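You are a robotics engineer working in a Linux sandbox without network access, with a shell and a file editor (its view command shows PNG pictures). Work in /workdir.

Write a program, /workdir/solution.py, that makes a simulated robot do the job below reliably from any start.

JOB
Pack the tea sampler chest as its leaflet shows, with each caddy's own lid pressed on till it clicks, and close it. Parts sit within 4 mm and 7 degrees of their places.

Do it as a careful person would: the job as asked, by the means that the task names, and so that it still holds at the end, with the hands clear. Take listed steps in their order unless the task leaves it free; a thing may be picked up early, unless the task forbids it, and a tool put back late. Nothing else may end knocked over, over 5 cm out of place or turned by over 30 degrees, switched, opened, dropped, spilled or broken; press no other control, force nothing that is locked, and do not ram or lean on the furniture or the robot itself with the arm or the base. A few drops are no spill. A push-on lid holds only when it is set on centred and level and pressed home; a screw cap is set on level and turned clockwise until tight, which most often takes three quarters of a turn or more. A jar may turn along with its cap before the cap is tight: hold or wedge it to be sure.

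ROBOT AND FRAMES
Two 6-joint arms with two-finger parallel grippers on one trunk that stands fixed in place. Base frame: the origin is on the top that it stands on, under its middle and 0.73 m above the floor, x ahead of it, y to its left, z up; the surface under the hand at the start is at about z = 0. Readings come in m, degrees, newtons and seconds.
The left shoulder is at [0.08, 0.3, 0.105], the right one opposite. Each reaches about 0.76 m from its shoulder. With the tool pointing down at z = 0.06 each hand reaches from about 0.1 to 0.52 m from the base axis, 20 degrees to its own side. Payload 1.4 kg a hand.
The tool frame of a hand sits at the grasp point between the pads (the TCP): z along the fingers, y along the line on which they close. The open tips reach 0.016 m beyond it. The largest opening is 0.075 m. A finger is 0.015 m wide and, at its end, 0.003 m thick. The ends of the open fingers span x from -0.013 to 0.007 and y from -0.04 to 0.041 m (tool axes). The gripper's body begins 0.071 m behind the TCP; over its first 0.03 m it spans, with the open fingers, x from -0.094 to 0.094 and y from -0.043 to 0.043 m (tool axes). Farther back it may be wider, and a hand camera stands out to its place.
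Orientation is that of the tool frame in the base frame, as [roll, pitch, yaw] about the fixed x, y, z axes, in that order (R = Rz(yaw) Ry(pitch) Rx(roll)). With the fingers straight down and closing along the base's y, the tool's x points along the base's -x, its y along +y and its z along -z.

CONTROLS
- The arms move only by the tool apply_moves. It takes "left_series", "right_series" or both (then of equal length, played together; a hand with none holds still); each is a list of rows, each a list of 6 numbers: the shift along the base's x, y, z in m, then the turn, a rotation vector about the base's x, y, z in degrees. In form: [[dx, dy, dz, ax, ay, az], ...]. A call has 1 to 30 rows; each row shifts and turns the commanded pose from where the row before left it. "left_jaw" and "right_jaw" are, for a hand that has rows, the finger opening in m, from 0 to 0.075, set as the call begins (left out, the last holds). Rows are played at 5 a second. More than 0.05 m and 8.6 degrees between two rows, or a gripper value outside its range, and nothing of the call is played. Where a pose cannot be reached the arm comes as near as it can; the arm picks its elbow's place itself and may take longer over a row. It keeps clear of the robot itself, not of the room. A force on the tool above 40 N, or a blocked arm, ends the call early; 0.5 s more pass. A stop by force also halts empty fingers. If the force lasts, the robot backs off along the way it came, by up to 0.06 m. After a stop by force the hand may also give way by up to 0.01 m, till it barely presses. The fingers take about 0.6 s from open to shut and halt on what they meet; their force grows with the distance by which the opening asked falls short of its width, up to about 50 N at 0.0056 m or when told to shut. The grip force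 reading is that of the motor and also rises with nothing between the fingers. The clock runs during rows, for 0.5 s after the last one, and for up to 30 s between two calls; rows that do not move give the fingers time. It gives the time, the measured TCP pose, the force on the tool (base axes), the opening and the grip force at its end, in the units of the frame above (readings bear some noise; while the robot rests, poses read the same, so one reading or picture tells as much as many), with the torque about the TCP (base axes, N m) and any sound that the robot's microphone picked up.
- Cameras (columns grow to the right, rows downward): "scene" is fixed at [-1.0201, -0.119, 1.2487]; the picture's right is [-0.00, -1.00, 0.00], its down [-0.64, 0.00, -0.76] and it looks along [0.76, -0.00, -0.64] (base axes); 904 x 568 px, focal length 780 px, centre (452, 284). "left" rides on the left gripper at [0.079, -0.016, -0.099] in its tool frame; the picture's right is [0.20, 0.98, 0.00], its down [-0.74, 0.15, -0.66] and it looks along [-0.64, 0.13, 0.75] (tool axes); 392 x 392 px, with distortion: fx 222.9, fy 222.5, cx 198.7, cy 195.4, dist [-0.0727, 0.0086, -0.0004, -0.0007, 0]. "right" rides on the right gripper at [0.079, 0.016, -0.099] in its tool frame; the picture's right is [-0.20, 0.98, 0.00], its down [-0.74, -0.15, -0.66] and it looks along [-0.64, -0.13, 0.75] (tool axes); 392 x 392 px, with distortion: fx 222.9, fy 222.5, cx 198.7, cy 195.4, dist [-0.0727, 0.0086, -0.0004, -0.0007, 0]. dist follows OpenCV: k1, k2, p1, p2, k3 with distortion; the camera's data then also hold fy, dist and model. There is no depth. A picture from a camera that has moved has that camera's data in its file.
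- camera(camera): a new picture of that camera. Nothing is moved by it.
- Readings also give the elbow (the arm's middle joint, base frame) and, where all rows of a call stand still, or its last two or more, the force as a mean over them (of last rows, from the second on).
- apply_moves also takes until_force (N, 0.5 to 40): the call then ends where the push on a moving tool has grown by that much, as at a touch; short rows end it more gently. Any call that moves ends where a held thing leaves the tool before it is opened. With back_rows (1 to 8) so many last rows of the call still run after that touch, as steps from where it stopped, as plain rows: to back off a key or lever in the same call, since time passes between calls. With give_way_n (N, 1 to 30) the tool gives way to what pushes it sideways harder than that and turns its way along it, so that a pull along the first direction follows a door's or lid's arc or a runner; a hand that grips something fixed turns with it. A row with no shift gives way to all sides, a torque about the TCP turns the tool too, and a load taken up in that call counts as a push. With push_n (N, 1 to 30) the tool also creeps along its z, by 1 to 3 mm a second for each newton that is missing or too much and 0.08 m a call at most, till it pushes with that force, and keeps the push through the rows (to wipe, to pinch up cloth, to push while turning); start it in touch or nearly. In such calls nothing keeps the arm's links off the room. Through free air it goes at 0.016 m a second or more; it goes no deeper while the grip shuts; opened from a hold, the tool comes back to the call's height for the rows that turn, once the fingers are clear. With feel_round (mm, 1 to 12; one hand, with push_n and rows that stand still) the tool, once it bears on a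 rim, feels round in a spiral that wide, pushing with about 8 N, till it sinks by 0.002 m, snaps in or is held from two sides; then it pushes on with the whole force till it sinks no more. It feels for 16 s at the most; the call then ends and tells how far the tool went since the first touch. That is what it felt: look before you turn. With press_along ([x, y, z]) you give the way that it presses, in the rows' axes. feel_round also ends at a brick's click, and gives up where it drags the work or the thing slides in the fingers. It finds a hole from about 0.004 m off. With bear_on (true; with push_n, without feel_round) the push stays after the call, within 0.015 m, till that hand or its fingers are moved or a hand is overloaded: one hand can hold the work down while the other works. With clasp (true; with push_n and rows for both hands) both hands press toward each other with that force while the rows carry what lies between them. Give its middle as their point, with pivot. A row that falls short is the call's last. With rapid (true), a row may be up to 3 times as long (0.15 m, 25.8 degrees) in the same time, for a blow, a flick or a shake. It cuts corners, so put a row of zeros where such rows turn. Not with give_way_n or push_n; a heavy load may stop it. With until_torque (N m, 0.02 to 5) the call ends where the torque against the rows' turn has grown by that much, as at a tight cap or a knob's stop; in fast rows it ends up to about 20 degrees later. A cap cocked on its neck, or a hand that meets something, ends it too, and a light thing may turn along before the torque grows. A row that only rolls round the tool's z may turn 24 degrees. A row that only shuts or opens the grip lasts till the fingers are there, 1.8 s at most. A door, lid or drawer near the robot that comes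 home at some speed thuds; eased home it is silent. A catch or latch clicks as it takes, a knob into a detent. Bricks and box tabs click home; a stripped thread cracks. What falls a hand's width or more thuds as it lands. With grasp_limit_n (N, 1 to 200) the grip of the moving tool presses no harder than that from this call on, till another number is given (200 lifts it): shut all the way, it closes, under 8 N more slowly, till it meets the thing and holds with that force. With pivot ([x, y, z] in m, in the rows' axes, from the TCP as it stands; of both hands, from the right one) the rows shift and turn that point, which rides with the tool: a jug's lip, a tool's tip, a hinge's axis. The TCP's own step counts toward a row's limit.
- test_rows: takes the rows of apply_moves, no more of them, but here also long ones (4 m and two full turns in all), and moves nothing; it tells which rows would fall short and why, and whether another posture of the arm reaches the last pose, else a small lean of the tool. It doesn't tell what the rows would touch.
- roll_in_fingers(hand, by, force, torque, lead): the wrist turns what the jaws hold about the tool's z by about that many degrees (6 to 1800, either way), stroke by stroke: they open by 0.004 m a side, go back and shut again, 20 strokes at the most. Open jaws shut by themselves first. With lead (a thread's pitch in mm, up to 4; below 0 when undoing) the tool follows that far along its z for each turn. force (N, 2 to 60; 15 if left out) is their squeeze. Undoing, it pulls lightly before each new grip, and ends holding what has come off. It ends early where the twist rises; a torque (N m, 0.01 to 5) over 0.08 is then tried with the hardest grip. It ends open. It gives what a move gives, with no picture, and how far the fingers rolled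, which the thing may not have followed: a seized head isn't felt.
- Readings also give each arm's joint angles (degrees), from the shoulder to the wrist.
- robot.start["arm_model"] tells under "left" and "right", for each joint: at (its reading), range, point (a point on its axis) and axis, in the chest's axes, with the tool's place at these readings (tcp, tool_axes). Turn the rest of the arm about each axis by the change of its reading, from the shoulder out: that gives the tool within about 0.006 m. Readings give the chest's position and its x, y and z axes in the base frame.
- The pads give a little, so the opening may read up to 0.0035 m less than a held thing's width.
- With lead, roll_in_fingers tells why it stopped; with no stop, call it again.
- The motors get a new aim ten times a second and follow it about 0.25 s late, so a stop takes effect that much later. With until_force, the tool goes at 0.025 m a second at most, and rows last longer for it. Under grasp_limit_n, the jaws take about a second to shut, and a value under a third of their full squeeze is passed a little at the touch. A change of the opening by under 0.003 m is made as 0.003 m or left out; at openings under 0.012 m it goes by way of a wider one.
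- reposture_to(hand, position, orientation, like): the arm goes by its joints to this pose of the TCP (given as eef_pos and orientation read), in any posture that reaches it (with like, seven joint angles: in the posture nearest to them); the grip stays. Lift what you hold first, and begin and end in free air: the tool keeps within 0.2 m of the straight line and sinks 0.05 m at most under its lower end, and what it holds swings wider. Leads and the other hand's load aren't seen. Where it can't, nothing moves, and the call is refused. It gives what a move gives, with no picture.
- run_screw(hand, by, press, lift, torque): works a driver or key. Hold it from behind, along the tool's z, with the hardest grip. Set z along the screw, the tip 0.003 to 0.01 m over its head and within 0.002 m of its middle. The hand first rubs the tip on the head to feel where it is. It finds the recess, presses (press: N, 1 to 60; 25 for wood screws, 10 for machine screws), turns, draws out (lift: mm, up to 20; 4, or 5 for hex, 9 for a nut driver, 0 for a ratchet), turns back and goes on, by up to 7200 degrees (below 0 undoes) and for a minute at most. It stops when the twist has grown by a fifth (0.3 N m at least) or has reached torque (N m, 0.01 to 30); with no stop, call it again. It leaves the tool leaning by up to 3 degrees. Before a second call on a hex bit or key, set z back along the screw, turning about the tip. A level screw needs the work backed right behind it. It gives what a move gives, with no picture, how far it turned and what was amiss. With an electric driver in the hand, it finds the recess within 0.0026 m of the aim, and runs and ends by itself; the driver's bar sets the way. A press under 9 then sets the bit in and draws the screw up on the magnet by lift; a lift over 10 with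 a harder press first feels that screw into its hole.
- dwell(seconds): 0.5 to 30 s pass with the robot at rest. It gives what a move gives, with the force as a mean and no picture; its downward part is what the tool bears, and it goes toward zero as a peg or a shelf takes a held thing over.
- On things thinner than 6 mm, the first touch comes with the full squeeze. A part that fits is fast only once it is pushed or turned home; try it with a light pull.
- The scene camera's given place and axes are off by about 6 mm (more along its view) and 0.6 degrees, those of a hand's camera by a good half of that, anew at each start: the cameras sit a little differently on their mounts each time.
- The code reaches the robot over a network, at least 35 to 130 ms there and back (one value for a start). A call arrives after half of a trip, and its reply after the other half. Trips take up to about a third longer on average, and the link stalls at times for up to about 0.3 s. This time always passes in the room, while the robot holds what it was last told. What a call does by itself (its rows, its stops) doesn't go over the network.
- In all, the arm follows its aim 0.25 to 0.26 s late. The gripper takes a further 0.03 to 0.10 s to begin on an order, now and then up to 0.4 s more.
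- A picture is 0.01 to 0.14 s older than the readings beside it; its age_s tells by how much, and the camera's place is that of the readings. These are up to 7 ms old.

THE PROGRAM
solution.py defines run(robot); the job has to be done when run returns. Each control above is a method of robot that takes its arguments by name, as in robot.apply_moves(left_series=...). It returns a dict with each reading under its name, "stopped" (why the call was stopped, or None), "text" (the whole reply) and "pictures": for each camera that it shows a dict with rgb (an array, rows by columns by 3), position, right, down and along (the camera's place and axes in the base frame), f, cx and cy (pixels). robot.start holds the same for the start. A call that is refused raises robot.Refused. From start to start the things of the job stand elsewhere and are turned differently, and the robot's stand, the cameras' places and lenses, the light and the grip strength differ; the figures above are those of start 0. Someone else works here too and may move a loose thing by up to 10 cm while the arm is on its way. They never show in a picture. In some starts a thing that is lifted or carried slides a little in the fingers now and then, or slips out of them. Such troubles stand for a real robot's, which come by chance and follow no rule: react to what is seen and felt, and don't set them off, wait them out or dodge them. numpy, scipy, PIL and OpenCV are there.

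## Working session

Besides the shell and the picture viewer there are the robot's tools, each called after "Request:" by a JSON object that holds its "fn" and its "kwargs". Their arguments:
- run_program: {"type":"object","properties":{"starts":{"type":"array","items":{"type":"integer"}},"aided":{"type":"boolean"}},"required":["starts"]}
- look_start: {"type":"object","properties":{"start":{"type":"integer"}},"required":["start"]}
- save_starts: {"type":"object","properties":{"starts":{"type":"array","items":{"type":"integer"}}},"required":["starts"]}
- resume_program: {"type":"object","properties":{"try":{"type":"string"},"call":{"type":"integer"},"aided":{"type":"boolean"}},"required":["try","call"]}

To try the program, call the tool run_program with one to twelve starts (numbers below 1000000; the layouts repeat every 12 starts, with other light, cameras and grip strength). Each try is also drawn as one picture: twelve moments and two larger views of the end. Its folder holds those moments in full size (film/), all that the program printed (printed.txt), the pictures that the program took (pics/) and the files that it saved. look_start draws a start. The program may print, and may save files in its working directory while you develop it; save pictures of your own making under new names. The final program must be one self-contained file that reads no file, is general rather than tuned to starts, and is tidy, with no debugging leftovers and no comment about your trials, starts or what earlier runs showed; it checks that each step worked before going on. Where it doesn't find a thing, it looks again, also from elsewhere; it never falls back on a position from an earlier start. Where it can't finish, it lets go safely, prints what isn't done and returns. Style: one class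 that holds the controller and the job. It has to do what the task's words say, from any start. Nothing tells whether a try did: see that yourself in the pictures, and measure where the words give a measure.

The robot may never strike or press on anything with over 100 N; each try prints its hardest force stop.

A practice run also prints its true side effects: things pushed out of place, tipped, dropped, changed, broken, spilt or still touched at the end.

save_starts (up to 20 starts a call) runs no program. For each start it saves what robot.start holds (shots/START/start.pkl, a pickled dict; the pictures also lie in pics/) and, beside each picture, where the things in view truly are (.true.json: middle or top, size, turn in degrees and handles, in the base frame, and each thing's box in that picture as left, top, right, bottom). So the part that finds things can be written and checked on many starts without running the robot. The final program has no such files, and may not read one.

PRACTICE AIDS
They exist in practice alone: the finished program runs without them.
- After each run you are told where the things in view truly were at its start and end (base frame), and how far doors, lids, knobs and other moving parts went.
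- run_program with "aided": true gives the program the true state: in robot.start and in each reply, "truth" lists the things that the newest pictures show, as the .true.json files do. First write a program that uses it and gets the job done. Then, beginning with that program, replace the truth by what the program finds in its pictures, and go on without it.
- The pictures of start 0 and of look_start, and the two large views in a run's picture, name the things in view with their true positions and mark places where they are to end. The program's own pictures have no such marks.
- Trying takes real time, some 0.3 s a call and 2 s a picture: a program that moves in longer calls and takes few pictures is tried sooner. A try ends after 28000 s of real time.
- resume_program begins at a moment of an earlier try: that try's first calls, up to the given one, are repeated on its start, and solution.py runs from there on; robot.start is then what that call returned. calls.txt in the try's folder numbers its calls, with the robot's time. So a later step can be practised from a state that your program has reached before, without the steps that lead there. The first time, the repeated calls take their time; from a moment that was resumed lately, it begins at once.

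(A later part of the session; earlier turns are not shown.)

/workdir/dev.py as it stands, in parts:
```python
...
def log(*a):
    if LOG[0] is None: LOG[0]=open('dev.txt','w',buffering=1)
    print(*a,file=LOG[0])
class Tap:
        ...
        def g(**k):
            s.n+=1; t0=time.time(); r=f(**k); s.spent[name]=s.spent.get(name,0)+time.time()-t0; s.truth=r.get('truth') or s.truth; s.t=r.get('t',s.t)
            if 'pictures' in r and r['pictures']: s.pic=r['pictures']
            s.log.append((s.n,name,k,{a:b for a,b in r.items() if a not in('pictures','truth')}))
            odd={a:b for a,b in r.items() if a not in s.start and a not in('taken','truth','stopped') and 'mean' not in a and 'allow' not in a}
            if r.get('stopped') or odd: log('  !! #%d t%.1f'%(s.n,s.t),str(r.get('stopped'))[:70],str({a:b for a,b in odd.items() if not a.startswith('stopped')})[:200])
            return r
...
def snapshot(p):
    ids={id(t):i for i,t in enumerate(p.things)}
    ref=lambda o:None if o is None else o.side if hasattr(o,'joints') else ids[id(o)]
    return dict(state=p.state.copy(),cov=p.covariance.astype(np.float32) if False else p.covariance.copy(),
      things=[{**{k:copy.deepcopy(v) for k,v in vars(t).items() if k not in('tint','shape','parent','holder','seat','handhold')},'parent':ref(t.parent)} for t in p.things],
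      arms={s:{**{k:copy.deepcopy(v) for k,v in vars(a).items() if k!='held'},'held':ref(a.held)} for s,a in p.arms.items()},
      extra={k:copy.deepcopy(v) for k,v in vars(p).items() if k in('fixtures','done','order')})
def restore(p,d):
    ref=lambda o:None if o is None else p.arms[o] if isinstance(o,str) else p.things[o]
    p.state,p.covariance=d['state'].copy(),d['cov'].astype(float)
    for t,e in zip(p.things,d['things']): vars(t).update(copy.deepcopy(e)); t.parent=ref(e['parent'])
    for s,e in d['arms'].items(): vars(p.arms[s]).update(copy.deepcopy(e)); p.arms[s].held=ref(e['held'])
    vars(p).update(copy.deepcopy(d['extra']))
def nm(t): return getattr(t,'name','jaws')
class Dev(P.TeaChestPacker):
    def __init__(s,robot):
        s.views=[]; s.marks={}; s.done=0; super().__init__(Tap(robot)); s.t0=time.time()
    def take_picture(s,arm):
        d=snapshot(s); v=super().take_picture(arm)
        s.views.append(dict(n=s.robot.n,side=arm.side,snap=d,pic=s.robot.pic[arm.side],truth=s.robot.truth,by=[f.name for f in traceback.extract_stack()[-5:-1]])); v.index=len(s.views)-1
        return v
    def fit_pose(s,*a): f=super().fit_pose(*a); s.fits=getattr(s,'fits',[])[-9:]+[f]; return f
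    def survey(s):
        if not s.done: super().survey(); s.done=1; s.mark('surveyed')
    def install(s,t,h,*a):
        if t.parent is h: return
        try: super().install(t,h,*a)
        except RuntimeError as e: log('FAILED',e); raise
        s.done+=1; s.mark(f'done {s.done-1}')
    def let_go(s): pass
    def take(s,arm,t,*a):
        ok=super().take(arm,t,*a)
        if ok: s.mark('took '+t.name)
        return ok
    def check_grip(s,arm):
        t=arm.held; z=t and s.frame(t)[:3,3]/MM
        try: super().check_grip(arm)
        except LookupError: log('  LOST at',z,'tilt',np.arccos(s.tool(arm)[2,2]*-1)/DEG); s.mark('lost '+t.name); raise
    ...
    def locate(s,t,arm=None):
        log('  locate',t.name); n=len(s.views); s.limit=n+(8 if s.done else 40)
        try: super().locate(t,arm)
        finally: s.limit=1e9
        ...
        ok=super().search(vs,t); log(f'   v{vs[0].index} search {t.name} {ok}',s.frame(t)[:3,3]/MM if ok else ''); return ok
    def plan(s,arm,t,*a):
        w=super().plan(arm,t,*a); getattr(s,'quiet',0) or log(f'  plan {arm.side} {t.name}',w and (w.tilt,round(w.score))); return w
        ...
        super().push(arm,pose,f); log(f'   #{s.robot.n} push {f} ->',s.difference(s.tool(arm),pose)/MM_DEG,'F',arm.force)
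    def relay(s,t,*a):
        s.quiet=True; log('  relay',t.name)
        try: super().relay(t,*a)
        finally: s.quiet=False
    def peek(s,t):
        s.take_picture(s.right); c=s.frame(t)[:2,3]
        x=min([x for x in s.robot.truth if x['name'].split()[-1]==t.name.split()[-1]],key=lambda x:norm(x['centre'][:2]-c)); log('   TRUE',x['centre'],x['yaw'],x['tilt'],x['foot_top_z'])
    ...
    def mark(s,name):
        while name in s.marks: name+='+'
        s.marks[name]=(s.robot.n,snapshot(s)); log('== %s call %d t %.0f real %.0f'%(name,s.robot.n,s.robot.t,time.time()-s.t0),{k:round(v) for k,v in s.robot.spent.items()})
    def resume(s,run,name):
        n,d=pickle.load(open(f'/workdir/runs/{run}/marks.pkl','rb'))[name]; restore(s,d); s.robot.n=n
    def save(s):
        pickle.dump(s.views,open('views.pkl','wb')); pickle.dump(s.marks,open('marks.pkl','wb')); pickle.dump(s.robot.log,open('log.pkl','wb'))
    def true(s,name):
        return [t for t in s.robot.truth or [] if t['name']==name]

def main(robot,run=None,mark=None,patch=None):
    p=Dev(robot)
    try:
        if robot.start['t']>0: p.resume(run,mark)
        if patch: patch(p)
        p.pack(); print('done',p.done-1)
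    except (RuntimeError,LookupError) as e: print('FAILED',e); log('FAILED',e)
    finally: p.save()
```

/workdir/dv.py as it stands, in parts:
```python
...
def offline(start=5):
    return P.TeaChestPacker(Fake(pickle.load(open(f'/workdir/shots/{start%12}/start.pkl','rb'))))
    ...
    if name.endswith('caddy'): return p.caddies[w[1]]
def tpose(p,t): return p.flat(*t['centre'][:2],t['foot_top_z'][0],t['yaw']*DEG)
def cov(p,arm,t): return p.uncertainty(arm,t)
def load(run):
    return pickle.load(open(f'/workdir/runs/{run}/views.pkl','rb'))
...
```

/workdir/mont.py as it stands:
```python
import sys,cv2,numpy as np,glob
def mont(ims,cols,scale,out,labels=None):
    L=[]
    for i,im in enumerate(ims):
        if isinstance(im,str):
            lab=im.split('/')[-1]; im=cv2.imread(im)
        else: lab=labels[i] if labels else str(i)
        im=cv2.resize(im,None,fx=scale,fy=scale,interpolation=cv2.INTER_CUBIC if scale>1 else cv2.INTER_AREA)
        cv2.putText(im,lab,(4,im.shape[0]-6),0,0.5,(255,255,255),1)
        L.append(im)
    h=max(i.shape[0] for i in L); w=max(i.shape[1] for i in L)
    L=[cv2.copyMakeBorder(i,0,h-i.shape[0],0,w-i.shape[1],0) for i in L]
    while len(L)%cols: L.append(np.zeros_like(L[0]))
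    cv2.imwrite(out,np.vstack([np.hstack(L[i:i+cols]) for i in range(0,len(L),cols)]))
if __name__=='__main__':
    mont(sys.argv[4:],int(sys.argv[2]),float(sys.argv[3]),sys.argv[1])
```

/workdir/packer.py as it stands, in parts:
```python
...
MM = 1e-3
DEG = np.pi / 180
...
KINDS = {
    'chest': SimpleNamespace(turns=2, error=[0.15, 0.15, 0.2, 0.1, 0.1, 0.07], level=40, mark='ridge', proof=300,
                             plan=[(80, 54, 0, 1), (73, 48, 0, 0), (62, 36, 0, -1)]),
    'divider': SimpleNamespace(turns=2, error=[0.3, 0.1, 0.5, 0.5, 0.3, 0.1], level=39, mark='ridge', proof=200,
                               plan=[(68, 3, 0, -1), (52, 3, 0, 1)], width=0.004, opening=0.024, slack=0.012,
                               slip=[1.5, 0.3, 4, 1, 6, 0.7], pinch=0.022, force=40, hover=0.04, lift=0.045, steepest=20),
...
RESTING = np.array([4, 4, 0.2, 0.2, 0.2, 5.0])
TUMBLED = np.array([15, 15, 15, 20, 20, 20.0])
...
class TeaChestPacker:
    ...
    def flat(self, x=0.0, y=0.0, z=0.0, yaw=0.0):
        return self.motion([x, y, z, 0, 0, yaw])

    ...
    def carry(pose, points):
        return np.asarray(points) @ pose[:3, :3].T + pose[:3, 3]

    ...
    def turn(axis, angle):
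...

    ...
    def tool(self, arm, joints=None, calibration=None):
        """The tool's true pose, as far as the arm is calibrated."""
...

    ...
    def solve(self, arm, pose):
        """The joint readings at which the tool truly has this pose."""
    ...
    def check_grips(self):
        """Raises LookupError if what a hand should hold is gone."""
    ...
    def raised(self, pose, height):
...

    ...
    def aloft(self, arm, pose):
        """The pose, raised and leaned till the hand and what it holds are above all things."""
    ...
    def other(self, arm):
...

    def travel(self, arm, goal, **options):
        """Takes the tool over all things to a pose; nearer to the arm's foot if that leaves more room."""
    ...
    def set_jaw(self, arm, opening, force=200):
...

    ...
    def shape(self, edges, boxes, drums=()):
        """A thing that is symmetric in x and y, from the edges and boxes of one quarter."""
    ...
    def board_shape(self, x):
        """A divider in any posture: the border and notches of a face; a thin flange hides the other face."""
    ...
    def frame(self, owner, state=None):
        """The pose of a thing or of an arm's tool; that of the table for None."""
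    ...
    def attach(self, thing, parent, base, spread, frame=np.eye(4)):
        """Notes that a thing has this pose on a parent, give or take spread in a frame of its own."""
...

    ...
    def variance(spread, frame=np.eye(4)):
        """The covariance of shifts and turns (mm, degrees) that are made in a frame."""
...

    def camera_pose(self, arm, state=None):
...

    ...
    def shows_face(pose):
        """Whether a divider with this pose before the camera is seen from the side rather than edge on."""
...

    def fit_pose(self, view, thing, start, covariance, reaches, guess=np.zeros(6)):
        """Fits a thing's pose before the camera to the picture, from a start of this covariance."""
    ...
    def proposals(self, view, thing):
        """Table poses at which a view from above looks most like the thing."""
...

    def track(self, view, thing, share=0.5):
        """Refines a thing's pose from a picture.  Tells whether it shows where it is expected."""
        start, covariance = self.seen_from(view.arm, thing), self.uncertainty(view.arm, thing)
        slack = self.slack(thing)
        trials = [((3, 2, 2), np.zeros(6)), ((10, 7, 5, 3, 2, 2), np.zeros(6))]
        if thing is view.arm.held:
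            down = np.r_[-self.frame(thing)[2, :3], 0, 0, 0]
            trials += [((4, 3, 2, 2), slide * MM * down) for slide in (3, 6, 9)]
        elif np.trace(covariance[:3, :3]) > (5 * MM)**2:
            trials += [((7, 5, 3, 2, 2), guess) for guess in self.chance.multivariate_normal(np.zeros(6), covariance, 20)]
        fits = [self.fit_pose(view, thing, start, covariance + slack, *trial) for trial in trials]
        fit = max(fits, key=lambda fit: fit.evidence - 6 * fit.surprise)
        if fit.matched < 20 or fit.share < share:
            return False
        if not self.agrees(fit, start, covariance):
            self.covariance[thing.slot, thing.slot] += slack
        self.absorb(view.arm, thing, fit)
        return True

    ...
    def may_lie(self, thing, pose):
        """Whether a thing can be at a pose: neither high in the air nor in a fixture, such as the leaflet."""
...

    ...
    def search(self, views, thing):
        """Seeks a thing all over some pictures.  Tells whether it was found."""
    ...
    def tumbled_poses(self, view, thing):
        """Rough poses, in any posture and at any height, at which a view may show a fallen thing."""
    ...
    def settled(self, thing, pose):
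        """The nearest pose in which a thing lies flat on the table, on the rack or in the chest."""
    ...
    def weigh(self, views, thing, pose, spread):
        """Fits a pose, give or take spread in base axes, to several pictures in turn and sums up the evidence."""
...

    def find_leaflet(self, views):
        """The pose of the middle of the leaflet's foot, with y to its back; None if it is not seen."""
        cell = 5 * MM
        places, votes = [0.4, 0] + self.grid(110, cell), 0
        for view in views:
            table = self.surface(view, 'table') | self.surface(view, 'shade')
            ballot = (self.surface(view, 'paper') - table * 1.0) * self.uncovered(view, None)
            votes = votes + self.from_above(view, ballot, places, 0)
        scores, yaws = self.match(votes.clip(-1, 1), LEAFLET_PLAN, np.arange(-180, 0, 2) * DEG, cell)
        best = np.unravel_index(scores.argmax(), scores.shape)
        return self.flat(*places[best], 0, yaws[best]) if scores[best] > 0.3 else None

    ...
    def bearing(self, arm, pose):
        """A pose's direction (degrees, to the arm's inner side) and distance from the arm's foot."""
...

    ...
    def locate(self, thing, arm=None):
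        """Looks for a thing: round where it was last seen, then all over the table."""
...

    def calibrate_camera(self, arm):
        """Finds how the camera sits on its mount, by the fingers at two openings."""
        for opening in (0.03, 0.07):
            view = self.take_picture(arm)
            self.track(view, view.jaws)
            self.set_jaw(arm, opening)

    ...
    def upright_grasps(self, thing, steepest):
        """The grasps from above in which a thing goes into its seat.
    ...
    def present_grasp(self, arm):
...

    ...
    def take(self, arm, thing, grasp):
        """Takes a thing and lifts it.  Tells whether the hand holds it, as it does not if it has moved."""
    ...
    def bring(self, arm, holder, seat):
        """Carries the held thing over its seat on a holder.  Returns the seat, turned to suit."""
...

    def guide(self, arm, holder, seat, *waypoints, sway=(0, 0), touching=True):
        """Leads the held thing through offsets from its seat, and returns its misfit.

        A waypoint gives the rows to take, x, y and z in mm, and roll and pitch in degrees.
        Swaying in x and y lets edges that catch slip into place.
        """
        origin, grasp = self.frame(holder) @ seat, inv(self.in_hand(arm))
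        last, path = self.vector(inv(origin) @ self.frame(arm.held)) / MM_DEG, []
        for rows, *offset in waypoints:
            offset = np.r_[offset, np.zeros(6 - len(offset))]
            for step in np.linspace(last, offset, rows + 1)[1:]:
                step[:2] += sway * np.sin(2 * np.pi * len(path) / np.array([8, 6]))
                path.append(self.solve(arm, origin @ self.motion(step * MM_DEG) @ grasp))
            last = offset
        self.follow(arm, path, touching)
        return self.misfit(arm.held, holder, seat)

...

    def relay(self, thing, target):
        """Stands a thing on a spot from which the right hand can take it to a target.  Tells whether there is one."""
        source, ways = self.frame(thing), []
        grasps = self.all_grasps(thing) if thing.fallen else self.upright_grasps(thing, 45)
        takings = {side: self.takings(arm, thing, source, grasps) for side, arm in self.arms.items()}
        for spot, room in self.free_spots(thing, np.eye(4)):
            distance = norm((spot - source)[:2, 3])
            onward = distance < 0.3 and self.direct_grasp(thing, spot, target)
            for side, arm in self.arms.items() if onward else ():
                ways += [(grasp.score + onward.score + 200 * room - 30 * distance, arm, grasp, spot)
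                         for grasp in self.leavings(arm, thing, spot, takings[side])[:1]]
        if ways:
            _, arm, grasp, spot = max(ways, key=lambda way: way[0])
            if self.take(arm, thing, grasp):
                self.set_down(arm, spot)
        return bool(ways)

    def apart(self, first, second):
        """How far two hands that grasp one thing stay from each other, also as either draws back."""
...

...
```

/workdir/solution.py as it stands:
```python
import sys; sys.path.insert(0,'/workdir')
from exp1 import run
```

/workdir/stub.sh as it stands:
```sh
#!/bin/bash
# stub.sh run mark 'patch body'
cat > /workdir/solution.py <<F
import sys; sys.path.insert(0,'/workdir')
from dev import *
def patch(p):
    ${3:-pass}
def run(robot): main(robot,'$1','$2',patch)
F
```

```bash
                                                    for grasp in self.all_grasps(thing) for turn in self.like_turns(thing, 4)]
        for grasp in sorted(grasps, key=promise, reverse=True)[:16]:
            place = self.meeting(giver, held, grasp) if self.apart(held, grasp) > 0.004 else None
            if place is not None and (giver is self.left or self.next_handover(self.left, thing, grasp, finals)):
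                return grasp, place
        return None

    def hand_over(self, giver, grasp, place):
        """Passes the held thing to the other hand.  Tells whether that has it."""
        thing, taker, held = giver.held, self.other(giver), self.present_grasp(giver)
        self.travel(giver, place @ held.pose)
        self.track(self.take_picture(giver), thing)
        self.travel(taker, self.backed(self.frame(thing), grasp, 0.08), **{taker.side + '_jaw': grasp.opening})
        self.track(self.take_picture(taker), thing)
        self.move(taker, self.backed(self.frame(thing), grasp, 0.04), 0.01)
        self.track(self.take_picture(taker), thing)
        passed = self.grip(taker, thing, grasp)
        arm, way = (giver, held) if passed else (taker, grasp)
        arm.held = None
        self.set_jaw(arm, way.opening)
        self.move(arm, self.tool(arm) @ self.flat(*way.back * (0.08 if passed else 0.04)), 0.01)
        self.park(arm)
        self.track(self.take_picture(self.other(arm)), thing)
        return passed

    def turn_over(self, thing, target):
        """Takes a thing as it lies, and passes it from hand to hand till the right one holds it for a target."""
        finals = self.leavings(self.right, thing, target, self.upright_grasps(thing, KINDS[thing.kind].steepest))
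        finals = [self.changed(grasp, pose=turn @ grasp.pose) for grasp in finals[:3] for turn in self.like_turns(thing, 4)]
        takings = [(arm, grasp) for arm in self.arms.values()
                   for grasp in self.takings(arm, thing, self.frame(thing), self.all_grasps(thing))]
        takings.sort(key=lambda taking: -taking[1].score)
        for arm, grasp in takings[:6] if finals else ():
            if self.next_handover(arm, thing, grasp, finals):
                break
        else:
            raise RuntimeError(f'the {thing.name} is out of reach')
        if not self.take(arm, thing, grasp):
            return False
        self.attach(thing, arm, self.in_hand(arm) @ grasp.turn, 3 * GRIPPED, grasp.pose)
        self.track(self.take_picture(arm), thing)
        for _ in range(5):
            way = self.next_handover(arm, thing, self.present_grasp(arm), finals)
            if way and self.hand_over(arm, *way):
                arm = self.other(arm)
                if arm is self.right:
                    return True
        self.put_away(arm)
        return False

    # ------------------------------------------------------------------ the job

    def fetch(self, thing, target):
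        """Works toward having a thing in the right hand, held for a target.  Tells whether it is."""
        grasp = self.direct_grasp(thing, self.frame(thing), target)
        if grasp:
            return self.take(self.right, thing, grasp)
        if thing.kind != 'divider' and self.relay(thing, target):
            return False
        return self.turn_over(thing, target)

    def attempt(self, thing, holder, seat, method):
        """One try at taking a thing and putting it in its seat by a method.  Tells whether it sits there."""
        arm = self.right
        if thing.kind != 'lid' and (abs(self.misfit(thing, holder, seat)) < IN_PLACE).all():
            self.attach(thing, holder, inv(self.frame(holder)) @ self.frame(thing), RELEASED)
            return True
        if not self.fetch(thing, self.frame(holder) @ seat):
            return False
        for _ in range(4 if thing.kind == 'divider' else 2):
            if method(arm, holder, self.bring(arm, holder, seat)):
                return True
            if not arm.held:
                return False
            self.move(arm, self.raised(self.tool(arm), KINDS[thing.kind].lift * 0.6))
            self.covariance[thing.slot, thing.slot] += self.slack(thing)
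        self.put_away(arm)
        return False

    def install(self, thing, holder, seat, method):
        """Puts a thing in its seat, and fetches it again if it is lost on the way.  Tells whether it sits there."""
        lost = False
        try:
            for _ in range(16):
                try:
                    if lost:
                        arm = min(self.arms.values(), key=lambda arm: self.bearing(arm, self.frame(thing))[1] - 0.15 * arm.sign)
                        self.set_jaw(arm, 0.07)
                        self.locate(thing, arm)
                    lost = False
                    if self.attempt(thing, holder, seat, method):
                        self.packed.append(thing.name)
                        return True
                except LookupError as loss:
                    print(f'Trouble: {loss}.')
                    lost = True
            print(f'Trouble: the {thing.name} does not go into its place.')
        except RuntimeError as trouble:
            print(f'Trouble: {trouble}.')
        self.let_go()
        return False

    def stages(self):
        """The leaflet's stages.  The order of the steps within each, as (thing, holder, seat, method), is free."""
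        chest = self.chest
        yield [(self.dividers[0], chest, self.flat(z=CHEST_FLOOR), self.slot_in)]
        yield [(divider, chest, self.flat(x * MM, 0, CHEST_FLOOR, np.pi / 2), self.slot_in)
               for divider, x in zip(self.dividers[1:], (25.5, -25.5))]
        nearest_first = sorted(CELLS, key=lambda colour: self.bearing(self.right, self.frame(self.caddies[colour]))[1])
        yield [(self.caddies[colour], chest, self.flat(*np.multiply(CELLS[colour], MM), CHEST_FLOOR), self.stand_in)
               for colour in nearest_first]
        yield [(self.lids[colour], self.caddies[colour], self.flat(z=46.5 * MM), self.press_on) for colour in CELLS]
        yield [(self.cover, chest, self.flat(z=30 * MM), self.close_over)]

    def let_go(self):
        """Sets down what the hands hold, and parks them."""
        for arm in self.arms.values():
            try:
                if arm.held:
                    self.put_away(arm)
            except LookupError as loss:
                print(f'Trouble: {loss}.')
        for arm in self.arms.values():
            if not arm.parked:
                self.park(arm)

    def pack(self):
        """Does the job, or lets go and tells what is left of it."""
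        try:
            self.survey()
            for stage in self.stages():
                postponed = [step for step in stage if not self.install(*step)]
                if not all(self.install(*step) for step in postponed):
                    break
        except (RuntimeError, self.robot.Refused) as trouble:
            print(f'Trouble: {trouble}.')
        self.let_go()
        left_over = [thing.name for thing in self.things[1:] if thing.name not in self.packed]
        print('Not packed: ' + ', '.join(left_over) + '.' if left_over else 'The chest is packed and closed.')


def run(robot):
    TeaChestPacker(robot).pack()
E
cat packer_head.py packer_tail.py > packer.py && rm packer_head.py packer_tail.py && python -c "import packer" && grep -n "loosen\|hand_points\|check_grip(" packer.py; cat t46.py; python -c "import scipy;print(scipy.__version__)"
```

```text
from dv import *
import sys,time
cases=[]
for st in (12,15,17,19):
    V=load(f'022_start{st}')
    cases+=[(st,V,i,v['drop']) for i,v in enumerate(V) if 'drop' in v]
cases+=[(44,load('021_start44'),41,5),(30,load('020_start30'),32,9)]
ims=[];labs=[]
for st,V,i,k in cases:
    p=offline(0); t=p.things[k]
    if t.kind!=sys.argv[1] or len(sys.argv)>2 and f'{st}:{i}' not in sys.argv[2:]: continue
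    replay(p,V[i+2],True); vs=[replay(p,V[i+j]) for j in range(3)]; t.fallen=True
    if (st,i) in((15,23),(15,27)):
        u=p.dividers[0]; u.fallen=True; u.shape=p.board_shape(78); p.attach(u,None,LD,RESTING)
    if t.kind=='divider': t.shape=p.board_shape(t.shape.size[0]/MM)
    t0=time.time(); ok=p.rummage(vs,t); E=p.frame(t); mid=p.carry(E,[0,0,t.shape.size[2]/2])
    c=[x for j in range(3) for x in V[i+j]['truth'] if x['name'].replace('small ','').replace('caddy lid','lid')==t.name]
    x=min(c,key=lambda x:norm(x['centre']-mid)) if c else None
    cl=sorted(p.claims,key=lambda c:-c[0]); other=[e for e,M,_ in cl if M[:3,2]@cl[0][1][:3,2]<.9 or norm(M[:3,3]-cl[0][1][:3,3])>.01]
    print(f'{st}:{i}',t.name,ok,'%.0fs'%(time.time()-t0),'ev',cl and round(cl[0][0]),'next',other and round(other[0]),'tilt',round(np.arccos(E[2,2])/DEG),x and x['tilt'],'err',x and ((mid-x['centre'])*1e3).round(),flush=True)
    if (st,i)==(15,19): LD=E
    ims.append(overlay(p,vs[0],[(t,None)],1.5,crop=65 if t.kind!='lid' else 35)); labs.append(f'{st}:{i}')
mont(ims,7,1,f'v/{sys.argv[1]}.png',labs)
1.16.1
```

```bash
cd /workdir && python - <<'E'
s=open('packer.py').read()
def rep(a,b,n=1):
    global s
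    assert s.count(a)==n,(a,s.count(a))
    s=s.replace(a,b)
rep("""                        arm = min(self.arms.values(), key=lambda arm: self.bearing(arm, self.frame(thing))[1] - 0.15 * arm.sign)
                        self.set_jaw(arm, 0.07)
                        self.locate(thing, arm)
""","""                        self.look_for_fallen(thing)
""")
rep('''    def calibrate_camera(self, arm):''','''    def look_for_fallen(self, thing):
        """Looks for a thing that has slipped out of the fingers; with the right arm, unless it fell far to the left."""
        arm = min(self.arms.values(), key=lambda arm: self.bearing(arm, self.frame(thing))[1] - 0.08 * arm.sign)
        self.travel(arm, self.aloft(arm, self.tool(arm)))
        self.set_jaw(arm, 0.07)
        self.locate(thing, arm)

    def calibrate_camera(self, arm):''')
open('packer.py','w').write(s)
s=open('dev.py').read()
rep("if k in('fixtures','done','order')","if k in('fixtures','done','order','table','packed')")
rep("""    def install(s,t,h,*a):
        if t.parent is h: return
        try: super().install(t,h,*a)
        except RuntimeError as e: log('FAILED',e); raise
        s.done+=1; s.mark(f'done {s.done-1}')
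    def let_go(s): pass
""","""    only=None; first=None
    def install(s,t,h,*a):
        if t.parent is h: s.packed.append(t.name); return True
        if s.only is not None:
            if t not in s.only: return True
        if t.base is None: t.fallen=True
        ok=super().install(t,h,*a)
        if not ok: log('FAILED',t.name); raise Stop()
        s.done+=1; s.mark(f'done {s.done-1}'); return ok
    def attempt(s,t,h,seat,m):
        if s.right.held is t:
            if m(s.right,h,s.bring(s.right,h,seat)): return True
        if s.first: f,s.first=s.first,None; f(t)
        return super().attempt(t,h,seat,m)
    def rummage(s,vs,t):
        t0=time.time(); ok=super().rummage(vs,t); E=s.frame(t); log(f'   v{vs[0].index} rummage {t.name} {ok} {time.time()-t0:.0f}s',s.carry(E,[0,0,t.shape.size[2]/2])/MM,'tilt',round(np.arccos(E[2,2].clip(-1,1))/DEG)); s.tell(t); return ok
    def tell(s,t):
        c=[x for x in s.robot.truth or [] if x['name'].replace('small ','').replace('caddy lid','lid').replace('glazed ','')==t.name]
        if c: x=min(c,key=lambda x:norm(x['centre']-s.frame(t)[:3,3])); log('   TRUE',np.array(x['centre'])/MM,'tilt',x['tilt'])
    def hand_over(s,g,grasp,place):
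        log('  hand_over from',g.side,'at',place[:3,3]/MM,'width',grasp.width/MM,'apart',round(s.apart(s.present_grasp(g),grasp)/MM,1),s.solve(g,place@s.present_grasp(g).pose)/DEG,s.solve(s.other(g),place@grasp.pose)/DEG)
        ok=super().hand_over(g,grasp,place); s.mark('passed' if ok else 'unpassed'); return ok
    def turn_over(s,t,*a): log('  turn_over',t.name); return super().turn_over(t,*a)
    def put_away(s,arm): log('  put_away',arm.held.name); return super().put_away(arm)
""")
rep("class Dev(","class Stop(Exception): pass\nclass Dev(")
rep("""    def take(s,arm,t,*a):
        ok=super().take(arm,t,*a)
""","""    def take(s,arm,t,g):
        log(f'  take {arm.side} {t.name} w{g.width/MM:.0f} o{g.opening/MM:.0f} score {g.score:.0f} lean',round(np.arccos(-(s.frame(t)@g.turn@g.pose)[2,2].clip(-1,1))/DEG))
        ok=super().take(arm,t,g)
""")
i=s.index("    def check_grip(s,arm):"); j=s.index("    def track(")
s=s[:i]+"""    def check_grips(s):
        t=s.right.held or s.left.held; z=t and s.frame(t)[:3,3]/MM
        try: super().check_grips()
        except LookupError: log('  LOST at',z); s.mark('lost '+t.name); raise
"""+s[j:]
i=s.index("    def plan("); j=s.index("    def guide(")
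s=s[:i]+s[j:]
i=s.index("    def relay("); j=s.index("    def peek(")
s=s[:i]+"""    def relay(s,t,*a):
        log('  relay',t.name); t0=time.time(); return super().relay(t,*a)
"""+s[j:]
rep("s.limit=n+(8 if s.done else 40)","s.limit=n+(9 if s.done else 40)")
rep("""restore(s,d); s.robot.n=n
""","""restore(s,d); s.robot.n=n
        if s.table is None: s.table=ConvexHull([[.1,.25],[.35,.25],[.55,-.15],[.45,-.45],[.12,-.2]]).equations
        for a in s.arms.values():
            if a.held and a.grasp is None: a.grasp=s.upright_grasps(a.held,0)[0]; a.held.home=s.flat(.3,-.3)
""")
rep("except (RuntimeError,LookupError) as e:","except (RuntimeError,LookupError,Stop) as e:")
open('dev.py','w').write(s)
s=open('t46.py').read()
rep("u.shape=p.board_shape(78); ","")
rep("    if t.kind=='divider': t.shape=p.board_shape(t.shape.size[0]/MM)\n","    if t.base is None or hasattr(t.parent,'joints'): print('nobase'); p.attach(t,None,p.flat(.3,0),TUMBLED)\n    p.covariance[t.slot,t.slot]=p.variance(TUMBLED)\n")
rep("    cl=sorted(p.claims,key=lambda c:-c[0]); other=[e for e,M,_ in cl if M[:3,2]@cl[0][1][:3,2]<.9 or norm(M[:3,3]-cl[0][1][:3,3])>.01]\n","")
rep("'ev',cl and round(cl[0][0]),'next',other and round(other[0]),","t.fallen,")
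open('t46.py','w').write(s)
E
sed -i 's/if t not in s.only/if not any(t is o for o in s.only)/' dev.py
(timeout 570 python t46.py divider > v/d.txt 2>&1 &) ; timeout 570 python t46.py lid; sleep 200; cat v/d.txt
```

```text
12:54 red lid True 8s True tilt 148 148 err [ 9.  1. -2.]
12:59 purple lid True 5s True tilt 180 180 err [ 8.  3. -0.]
12:64 blue lid False 2s True tilt 0 90 err [-259.  340.  -13.]
15:47 red lid True 6s True tilt 149 149 err [-4.  3. -1.]
15:52 purple lid True 5s True tilt 0 0 err [-5.  4. -0.]
15:57 green lid True 6s True tilt 0 0 err [-6.  2. -0.]
15:62 blue lid True 7s True tilt 0 0 err [-5.  4. -0.]
17:48 red lid True 8s True tilt 180 180 err [-19.  -7.  -0.]
17:53 purple lid True 7s True tilt 180 180 err [-17.  -6.  -0.]
17:58 yellow lid True 7s True tilt 0 0 err [-15.  -6.  -0.]
17:63 black lid True 8s True tilt 0 None err None
19:50 green lid True 7s True tilt 19 23 err [ 0.  5. -1.]
19:55 blue lid True 8s True tilt 94 90 err [2. 7. 0.]
19:60 red lid True 5s True tilt 180 180 err [ 0.  8. -0.]
19:65 black lid True 8s True tilt 0 None err None
12:26 short divider True 33s True tilt 90 90 err [ 8.  1. -0.]
12:34 short divider True 32s True tilt 90 90 err [5. 0. 1.]
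15:19 long divider True 43s True tilt 90 90 err [-6.  4. -0.]
15:23 short divider True 2s False tilt 0 11 err [-10.  -0.  -0.]
15:27 short divider True 32s True tilt 86 85 err [-7.  4. -0.]
17:23 short divider True 2s False tilt 0 0 err [-11.   1.  -9.]
17:27 short divider True 29s True tilt 1 0 err [-13.  -2.  -0.]
19:26 short divider True 28s True tilt 90 90 err [-1.  4. -0.]
19:30 short divider True 28s True tilt 90 86 err [-0.  6. -3.]
```

```bash
cd /workdir && python - <<'E'
s=open('packer.py').read()
i=s.index("    def rummage("); j=s.index("    def find_leaflet")
s=s[:i]+'''    def likeliest_pose(self, views, thing):
        """The pose, in any posture, that several pictures agree on best, and its spread; None if there is none."""
        loose, claims = self.variance(TUMBLED, self.flat(z=thing.shape.size[2] / 2)), []
        below = [self.raised(self.frame(thing), height * MM) for height in range(0, 80, 10)]
        for view in views:
            camera, order = self.camera_pose(view.arm), sorted(views, key=lambda other: other is not view)
            poses = [inv(camera) @ pose for pose in below + self.proposals(view, thing) + self.tumbled_poses(view, thing)]
            for reaches, kept in (((10, 7), 60), ((7, 5, 3, 2), 8)):
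                fits = [self.fit_pose(view, thing, pose, loose, reaches) for pose in poses
                        if thing.kind != 'divider' or self.shows_face(pose)]
                poses = [fit.pose for fit in sorted(fits, key=lambda fit: -fit.evidence)[:kept]]
            for pose in poses:
                free = self.weigh(order, thing, camera @ pose, TUMBLED)
                level = self.weigh(order, thing, self.settled(thing, free.pose), RESTING)
                claims += [(free.evidence, free.pose, TUMBLED / 4),
                           (1.15 * level.evidence, self.settled(thing, level.pose), RESTING)]
        claims = [claim for claim in claims if claim[0] > 2 * KINDS[thing.kind].proof and self.may_lie(thing, claim[1])]
        return max(claims, key=lambda claim: claim[0])[1:] if claims else None

    def rummage(self, views, thing):
        """Seeks a thing that may have fallen over in several pictures.  Tells whether it was found."""
        if KINDS[thing.kind].mark and self.search(views, thing):
            claim = self.weigh(views, thing, self.frame(thing), TUMBLED / 3).pose, TUMBLED / 6
        else:
            thing.fallen = True
            claim = self.likeliest_pose(views, thing)
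        if claim is None:
            return False
        self.attach(thing, None, *claim, self.pose(claim[0][:3, :3].T))
        return sum(self.track(view, thing) for view in views) > 0

'''+s[j:]
open('packer.py','w').write(s)
E
python t46.py divider 15:23 17:23; grep -h "== lost" runs/022_start1[2579]/dev.txt | cut -c1-50 | paste - - - ; python - <<'E'
import sys; sys.path.insert(0,'/workdir')
from dv import *
for st in (12,15,17,19):
    V=load(f'022_start{st}'); p=offline(0)
    for i,v in enumerate(V):
        if 'drop' in v:
            t=p.things[v['drop']]
            c=[x for j in range(3) for x in V[i+j]['truth'] if x['name'].replace('small ','').replace('caddy lid','lid')==t.name and (x['tilt'] or x['foot_top_z'][0]>.006)]
            if c: print(st,v['n'],t.name,c[0]['centre'],c[0]['tilt'])
E
```

```text
== lost short divider call 75 t 155 real 311 {'cam	== lost short divider+ call 99 t 198 real 380 {'ca	== lost yellow caddy call 116 t 220 real 419 {'cam
== lost blue caddy call 133 t 246 real 458 {'camer	== lost black caddy call 150 t 270 real 495 {'came	== lost red lid call 168 t 296 real 535 {'camera':
== lost purple lid call 186 t 325 real 584 {'camer	== lost blue lid call 204 t 354 real 637 {'camera'	== lost long divider call 46 t 98 real 209 {'camer
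== lost short divider call 61 t 120 real 248 {'cam	== lost short divider+ call 77 t 145 real 290 {'ca	== lost black caddy call 95 t 171 real 331 {'camer
== lost yellow caddy call 113 t 195 real 371 {'cam	== lost blue caddy call 131 t 220 real 418 {'camer	== lost red lid call 150 t 249 real 465 {'camera':
== lost purple lid call 167 t 272 real 499 {'camer	== lost green lid call 184 t 292 real 531 {'camera	== lost blue lid call 201 t 314 real 569 {'camera'
== lost short divider call 65 t 136 real 292 {'cam	== lost short divider+ call 81 t 157 real 323 {'ca	== lost yellow caddy call 99 t 182 real 364 {'came
== lost black caddy call 119 t 210 real 414 {'came	== lost purple caddy call 136 t 230 real 446 {'cam	== lost red lid call 155 t 258 real 488 {'camera':
== lost purple lid call 173 t 287 real 532 {'camer	== lost yellow lid call 191 t 315 real 577 {'camer	== lost black lid call 208 t 338 real 617 {'camera
== lost short divider call 73 t 153 real 298 {'cam	== lost short divider+ call 89 t 177 real 334 {'ca	== lost black caddy call 106 t 200 real 372 {'came
== lost yellow caddy call 126 t 233 real 428 {'cam	== lost blue caddy call 143 t 260 real 467 {'camer	== lost green lid call 161 t 288 real 509 {'camera
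== lost blue lid call 179 t 319 real 562 {'camera'	== lost red lid call 197 t 348 real 612 {'camera':	== lost black lid call 212 t 371 real 648 {'camera
12 78 short divider [0.128, -0.175, 0.016] 90
12 102 short divider [0.13, -0.172, 0.016] 90
12 119 yellow caddy [0.326, -0.019, 0.07] 8
12 153 black caddy [0.413, -0.055, 0.061] 100
12 171 red lid [0.464, -0.339, 0.016] 148
12 189 purple lid [0.452, -0.236, 0.007] 180
12 207 blue lid [0.78, -0.602, 0.02] 90
15 49 long divider [0.238, -0.171, 0.002] 90
15 64 short divider [0.1, -0.183, 0.022] 11
15 80 short divider [0.099, -0.184, 0.022] 11
15 98 black caddy [0.395, -0.11, 0.022] 90
15 116 yellow caddy [0.365, -0.146, 0.06] 99
15 134 blue caddy [0.408, -0.272, 0.034] 180
15 153 red lid [0.464, -0.486, 0.016] 149
17 68 short divider [0.181, -0.141, 0.031] 0
17 84 short divider [0.18, -0.141, 0.031] 0
17 102 yellow caddy [0.241, -0.075, 0.022] 90
17 122 black caddy [0.298, -0.22, 0.047] 153
17 158 red lid [0.456, -0.593, 0.007] 180
17 176 purple lid [0.413, -0.401, 0.007] 180
19 76 short divider [0.131, -0.186, 0.016] 90
19 92 short divider [0.131, -0.187, 0.016] 90
19 109 black caddy [0.228, -0.032, 0.022] 90
19 129 yellow caddy [0.34, -0.122, 0.05] 50
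19 146 blue caddy [0.252, -0.08, 0.051] 49
19 164 green lid [0.333, -0.31, 0.014] 23
19 182 blue lid [0.593, -0.421, 0.02] 90
19 200 red lid [0.528, -0.348, 0.007] 180Traceback (most recent call last):
  File "/workdir/t46.py", line 14, in <module>
    u=p.dividers[0]; u.fallen=True; p.attach(u,None,LD,RESTING)
                                                    ^^
NameError: name 'LD' is not defined. Did you mean: 'D'?
```

```bash
cd /workdir && python t46.py divider 15:19 15:23 17:23; ./stub.sh 021_start37 'took black lid'
```

```text
15:19 long divider True 39s True tilt 90 90 err [-6.  4. -0.]
15:23 short divider True 2s False tilt 4 11 err [-10.  -0.  -0.]
17:23 short divider True 2s False tilt 0 0 err [-13.  -1.   1.]
```

Request:
{"fn": "resume_program", "kwargs": {"try": "021_start37", "call": 344, "aided": true}}

```text
start 37: the program ran to its end; ended at 819 s after 73 calls; force stops 0; side effects: none; picture: runs/023_start37/film.png
truly, at the start (base frame, m): sampler chest middle [0.338, -0.225, 0.02], turned -34.0 degrees; long divider middle [0.135, -0.098, 0.022], turned -20.0 degrees; short divider middle [0.113, -0.16, 0.022], turned -20.0 degrees; short divider middle [0.124, -0.129, 0.022], turned -20.0 degrees; small red caddy middle [0.283, 0.019, 0.028], turned -53.0 degrees; small yellow caddy middle [0.266, -0.093, 0.028], turned -12.0 degrees; small green caddy middle [0.262, 0.113, 0.028], turned -23.0 degrees; small blue caddy middle [0.163, 0.075, 0.028], turned -67.0 degrees; small purple caddy middle [0.403, -0.096, 0.028], turned -25.0 degrees; small black caddy middle [0.207, -0.018, 0.028], turned -30.0 degrees; glazed chest lid middle [0.577, -0.327, 0.033], turned -47.0 degrees; red caddy lid middle [0.386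, -0.559, 0.007], turned -17.0 degrees; yellow caddy lid middle [0.483, -0.501, 0.007], turned -23.0 degrees; green caddy lid middle [0.308, -0.437, 0.007], turned -20.0 degrees; blue caddy lid middle [0.472, -0.397, 0.007], turned -53.0 degrees; purple caddy lid middle [0.402, -0.464, 0.007], turned -52.0 degrees
truly, at the end (base frame, m): sampler chest middle [0.334, -0.228, 0.02], turned -35.0 degrees; long divider middle [0.335, -0.228, 0.023], turned 145.0 degrees; short divider middle [0.314, -0.214, 0.023], turned 55.0 degrees; small red caddy middle [0.306, -0.179, 0.034], turned 146.0 degrees; small yellow caddy middle [0.349, -0.206, 0.034], turned -125.0 degrees; small green caddy middle [0.392, -0.236, 0.034], turned 145.0 degrees; small purple caddy middle [0.319, -0.249, 0.034], turned 55.0 degrees; small black caddy middle [0.361, -0.279, 0.034], turned -125.0 degrees; glazed chest lid middle [0.333, -0.229, 0.063], turned -35.0 degrees; red caddy lid middle [0.306, -0.179, 0.059], turned 67.0 degrees; yellow caddy lid middle [0.349, -0.206, 0.059], turned -57.0 degrees; green caddy lid middle [0.392, -0.236, 0.059], turned 22.0 degrees; blue caddy lid middle [0.276, -0.22, 0.059], turned 48.0 degrees; purple caddy lid middle [0.319, -0.249, 0.059], turned 17.0 degrees; black caddy lid middle [0.361, -0.279, 0.059], turned -46.0 degrees; divider rack middle [0.124, -0.128, 0.007], turned -20.0 degrees
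The chest is packed and closed.
done 16
```

```bash
cd /workdir && cut -c1-120 runs/023_start37/dev.txt | head -40; ./stub.sh 022_start17 'lost yellow caddy' "p.only=[p.caddies['yellow']]; p.first=p.look_for_fallen; p.only[0].fallen=True"; cat exp1.py | head -50
```

```text
   v0 track black lid True n44 s0.63 e79 [-0.5 -0.1 -0.1  0.   0.1  0. ]
   v0 track chest True n226 s0.59 e675 [-0.1 -0.2  0.3  0.1 -0.1 -0. ]
   v0 track black caddy True n41 s0.56 e121 [ 0.6 -0.2 -0.   0.1  0.1  0.7]
   #347 to [ 0.  0. 13.] -> [-1.2 -0.3 13.4 -0.1 -0.2 -0.2] F [2.  0.5 0.2]
   v1 track black lid True n39 s0.54 e26 [-0. -0.  0.  0.  0.  0.]
   v1 track chest True n229 s0.67 e788 [-0.1 -0.   0.4 -0.   0.1 -0.1]
   v1 track black caddy True n26 s0.46 e37 [ 0.4 -0.1  0.   0.   0.1  0. ]
   #349 to [ 0.  0. 13.] -> [-0.9  0.5 13.5 -0.   0.1 -0.2] F [-1.5  0.5 -1. ]
   #350 to [0. 0. 3.] -> [ 0.   0.7  6.4 -0.1 -0.4 -0.1] F [ 1.5 -0.3  3.3]
   #351 to [ 0.  0. -1.] -> [ 0.  -0.6 -1.3 -0.1 -0.2  0.2] F [0.5 0.2 2.7]
  !! #352 t650.0 None {'heard': 'snap'}
   #352 push 12 -> [ 0.5  0.1 -3.5 -0.1  0.1  0. ] F [ 0.2 -0.1 12.7]
   #355 jaw 45 -> 44.6 0.1
== done 15 call 356 t 655 real 46 {'apply_moves': 43, 'camera': 2}
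  take right chest lid w12 o40 score 28 lean 25
   v2 track chest lid True n278 s0.69 e756 [ 0.8 -0.5  0.7  0.1 -0.2  0.2]
   v3 track chest lid True n253 s0.60 e808 [-0.3 -0.2  0.7  0.   0.  -0. ]
   #365 jaw 0 -> 11.5 50.6
== took chest lid call 366 t 668 real 69 {'apply_moves': 63, 'camera': 4}
   v4 track chest lid True n326 s0.88 e1596 [-0.3  0.  -5.4  0.   0.1 -0. ]
   v4 track chest False n118 s0.36 e177 [ 0.  0. -0. -0.  0. -0.]
   v4 track red lid False n10 s1.00 e51 [-0.  0.  0. -0.  0. -0.]
   v4 track yellow lid True n64 s0.76 e212 [ 0.9  0.6 -0.1  0.   0.1  0. ]
   v4 track green lid True n42 s0.57 e-1 [ 0.3  0.1 -0.1  0.   0.   0. ]
   v4 track blue lid False n4 s0.80 e17 [-0.  0.  0. -0.  0. -0.]
   v4 track purple lid True n30 s0.68 e35 [-0.8 -0.   0.   0.  -0.  -0. ]
   v4 track black lid True n26 s0.74 e33 [ 0.5 -0.1  0.1  0.  -0.   0. ]
   #369 to [ 0.  0. 38.] -> [-0.4 -0.9 39.7  0.   0.2 -0.2] F [ 1.  -0.3 -0.8]
   v5 track chest lid True n331 s0.91 e1648 [-0.  -0.  -0.1 -0.  -0.   0. ]
   v5 track chest True n114 s0.60 e93 [ 0.7 -0.  -0.6 -0.2  0.1  0.1]
   v5 track red lid False n17 s0.84 e56 [ 0.  0.  0. -0.  0.  0.]
   v5 track yellow lid True n63 s0.75 e205 [ 0. -0. -0.  0.  0. -0.]
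   v5 track green lid True n41 s0.53 e-16 [ 0.  -0.2 -0.1  0.   0.  -0. ]
   v5 track blue lid False n11 s0.88 e56 [ 0.  0.  0. -0.  0.  0.]
   v5 track purple lid True n27 s0.60 e6 [-0.1  0.  -0.   0.  -0.   0. ]
   v5 track black lid True n26 s0.71 e31 [ 0.  -0.1  0.   0.  -0.   0. ]
   #371 to [ 0.  0. 38.] -> [ 0.1 -0.7 35.6 -0.5  0.1  0.2] F [-0.6 -0.8 -0.8]
   #372 to [ 0.  0. 15.] -> [-0.2  0.7 16.6  0.1  0.1  0. ] F [ 0.8  0.  -0.3]
   #373 to [0. 0. 3.] -> [ 1.  -0.7  4.5  0.2 -0.5  0. ] F [-0.6 -0.1  2.8]
   #374 to [ 0.  0. -1.] -> [ 0.8  0.1  4.5  0.3 -0.6  0.1] F [ 0.1 -0.8  5.9]
from dev import *
def drop(p,t,holder,seat,rng,roll=0,share=None,rows=None):
    arm=p.right; kind=KINDS[t.kind]; target=p.frame(holder)@seat
    if not p.plan(arm,t,p.frame(t),target,kind.steepest): return
    try:
        if not p.take(arm,t,target,kind.steepest): return
        if share is not None:
            grasp=inv(p.in_hand(arm)); seat=seat@p.best_turn(arm,t,target,grasp,kind.width,p.surroundings(arm,t))[0]
            a,b=p.aloft(arm,p.tool(arm)),p.aloft(arm,p.raised(p.frame(holder)@seat@grasp,kind.lift))
            p.move(arm,a); path=p.swing(arm,a,b); k=max(2,int(len(path)*share)); p.follow(arm,path[:k-1])
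            if roll:
                g=p.raised(p.tool(arm),.03); az=p.bearing(arm,g)[0]*DEG
                cands=[p.displaced(g,np.r_[0,0,0,s*roll*DEG*np.array([np.cos(az),np.sin(az),0])]) for s in(1,-1)]
                p.move(arm,max(cands,key=lambda c:p.margin(arm,c)))
            pose=p.frame(t); arm.held=None
            p.follow(arm,([] if roll else path[k-1:k+1]) or [arm.joints]*3,right_jaw=.075)
        else:
            p.move(arm,p.raised(p.tool(arm),-rng.uniform(0,.025))); pose=p.frame(t); arm.held=None; p.set_jaw(arm,.05)
        p.attach(t,None,p.flat(*pose[:2,3],0,p.yaw_of(pose)),RESTING); p.mark('lost '+t.name)
    except LookupError: pass
    p.set_jaw(arm,.07); az,r=p.bearing(arm,p.frame(t)); n=len(p.views)
    for aside,back,turn in((0,.02,0),(-15,.05,30),(15,.05,-30)):
        p.look_from(arm,p.post(arm,np.clip(az+aside,*SWEEP['right']),np.clip(r-back,.16,.34),.14,turn))
    c=[x for v in p.views[n:] for x in v['truth'] if x['name'].replace('small ','').replace('caddy lid','lid')==t.name]
    x=min(c,key=lambda x:-abs(x['tilt'])) if c else None
    print('v',n,t.name,'roll',roll,'share',share and round(share,1),x and (x['centre'],x['tilt']))
    p.views[n]['drop']=p.things.index(t) if False else [i for i,o in enumerate(p.things) if o is t][0]
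    t.base=None
def run(robot):
    p=Dev(robot)
    try:
        p.survey(); rng=np.random.default_rng(int(abs(robot.start['right_eef_pos'][0])*1e4)); steps=list(p.steps())
        k=rng.integers(3)
        for i,(t,h,s,m) in enumerate(steps[:3]):
            if i<k: p.install(t,h,s,m)
            else: drop(p,t,h,s,rng,share=None if rng.random()<.4 else rng.uniform(.2,1))
        for t,h,s,m in steps[3:6]: drop(p,t,h,s,rng,roll=rng.choice([0,35,60]),share=rng.uniform(.2,1))
        for i in rng.permutation(6)[:4]:
            t=steps[9+i][0]; drop(p,t,p.chest,p.flat(z=.052),rng,roll=rng.choice([0,75,75]),share=rng.uniform(.1,.6))
    finally: p.save()
```

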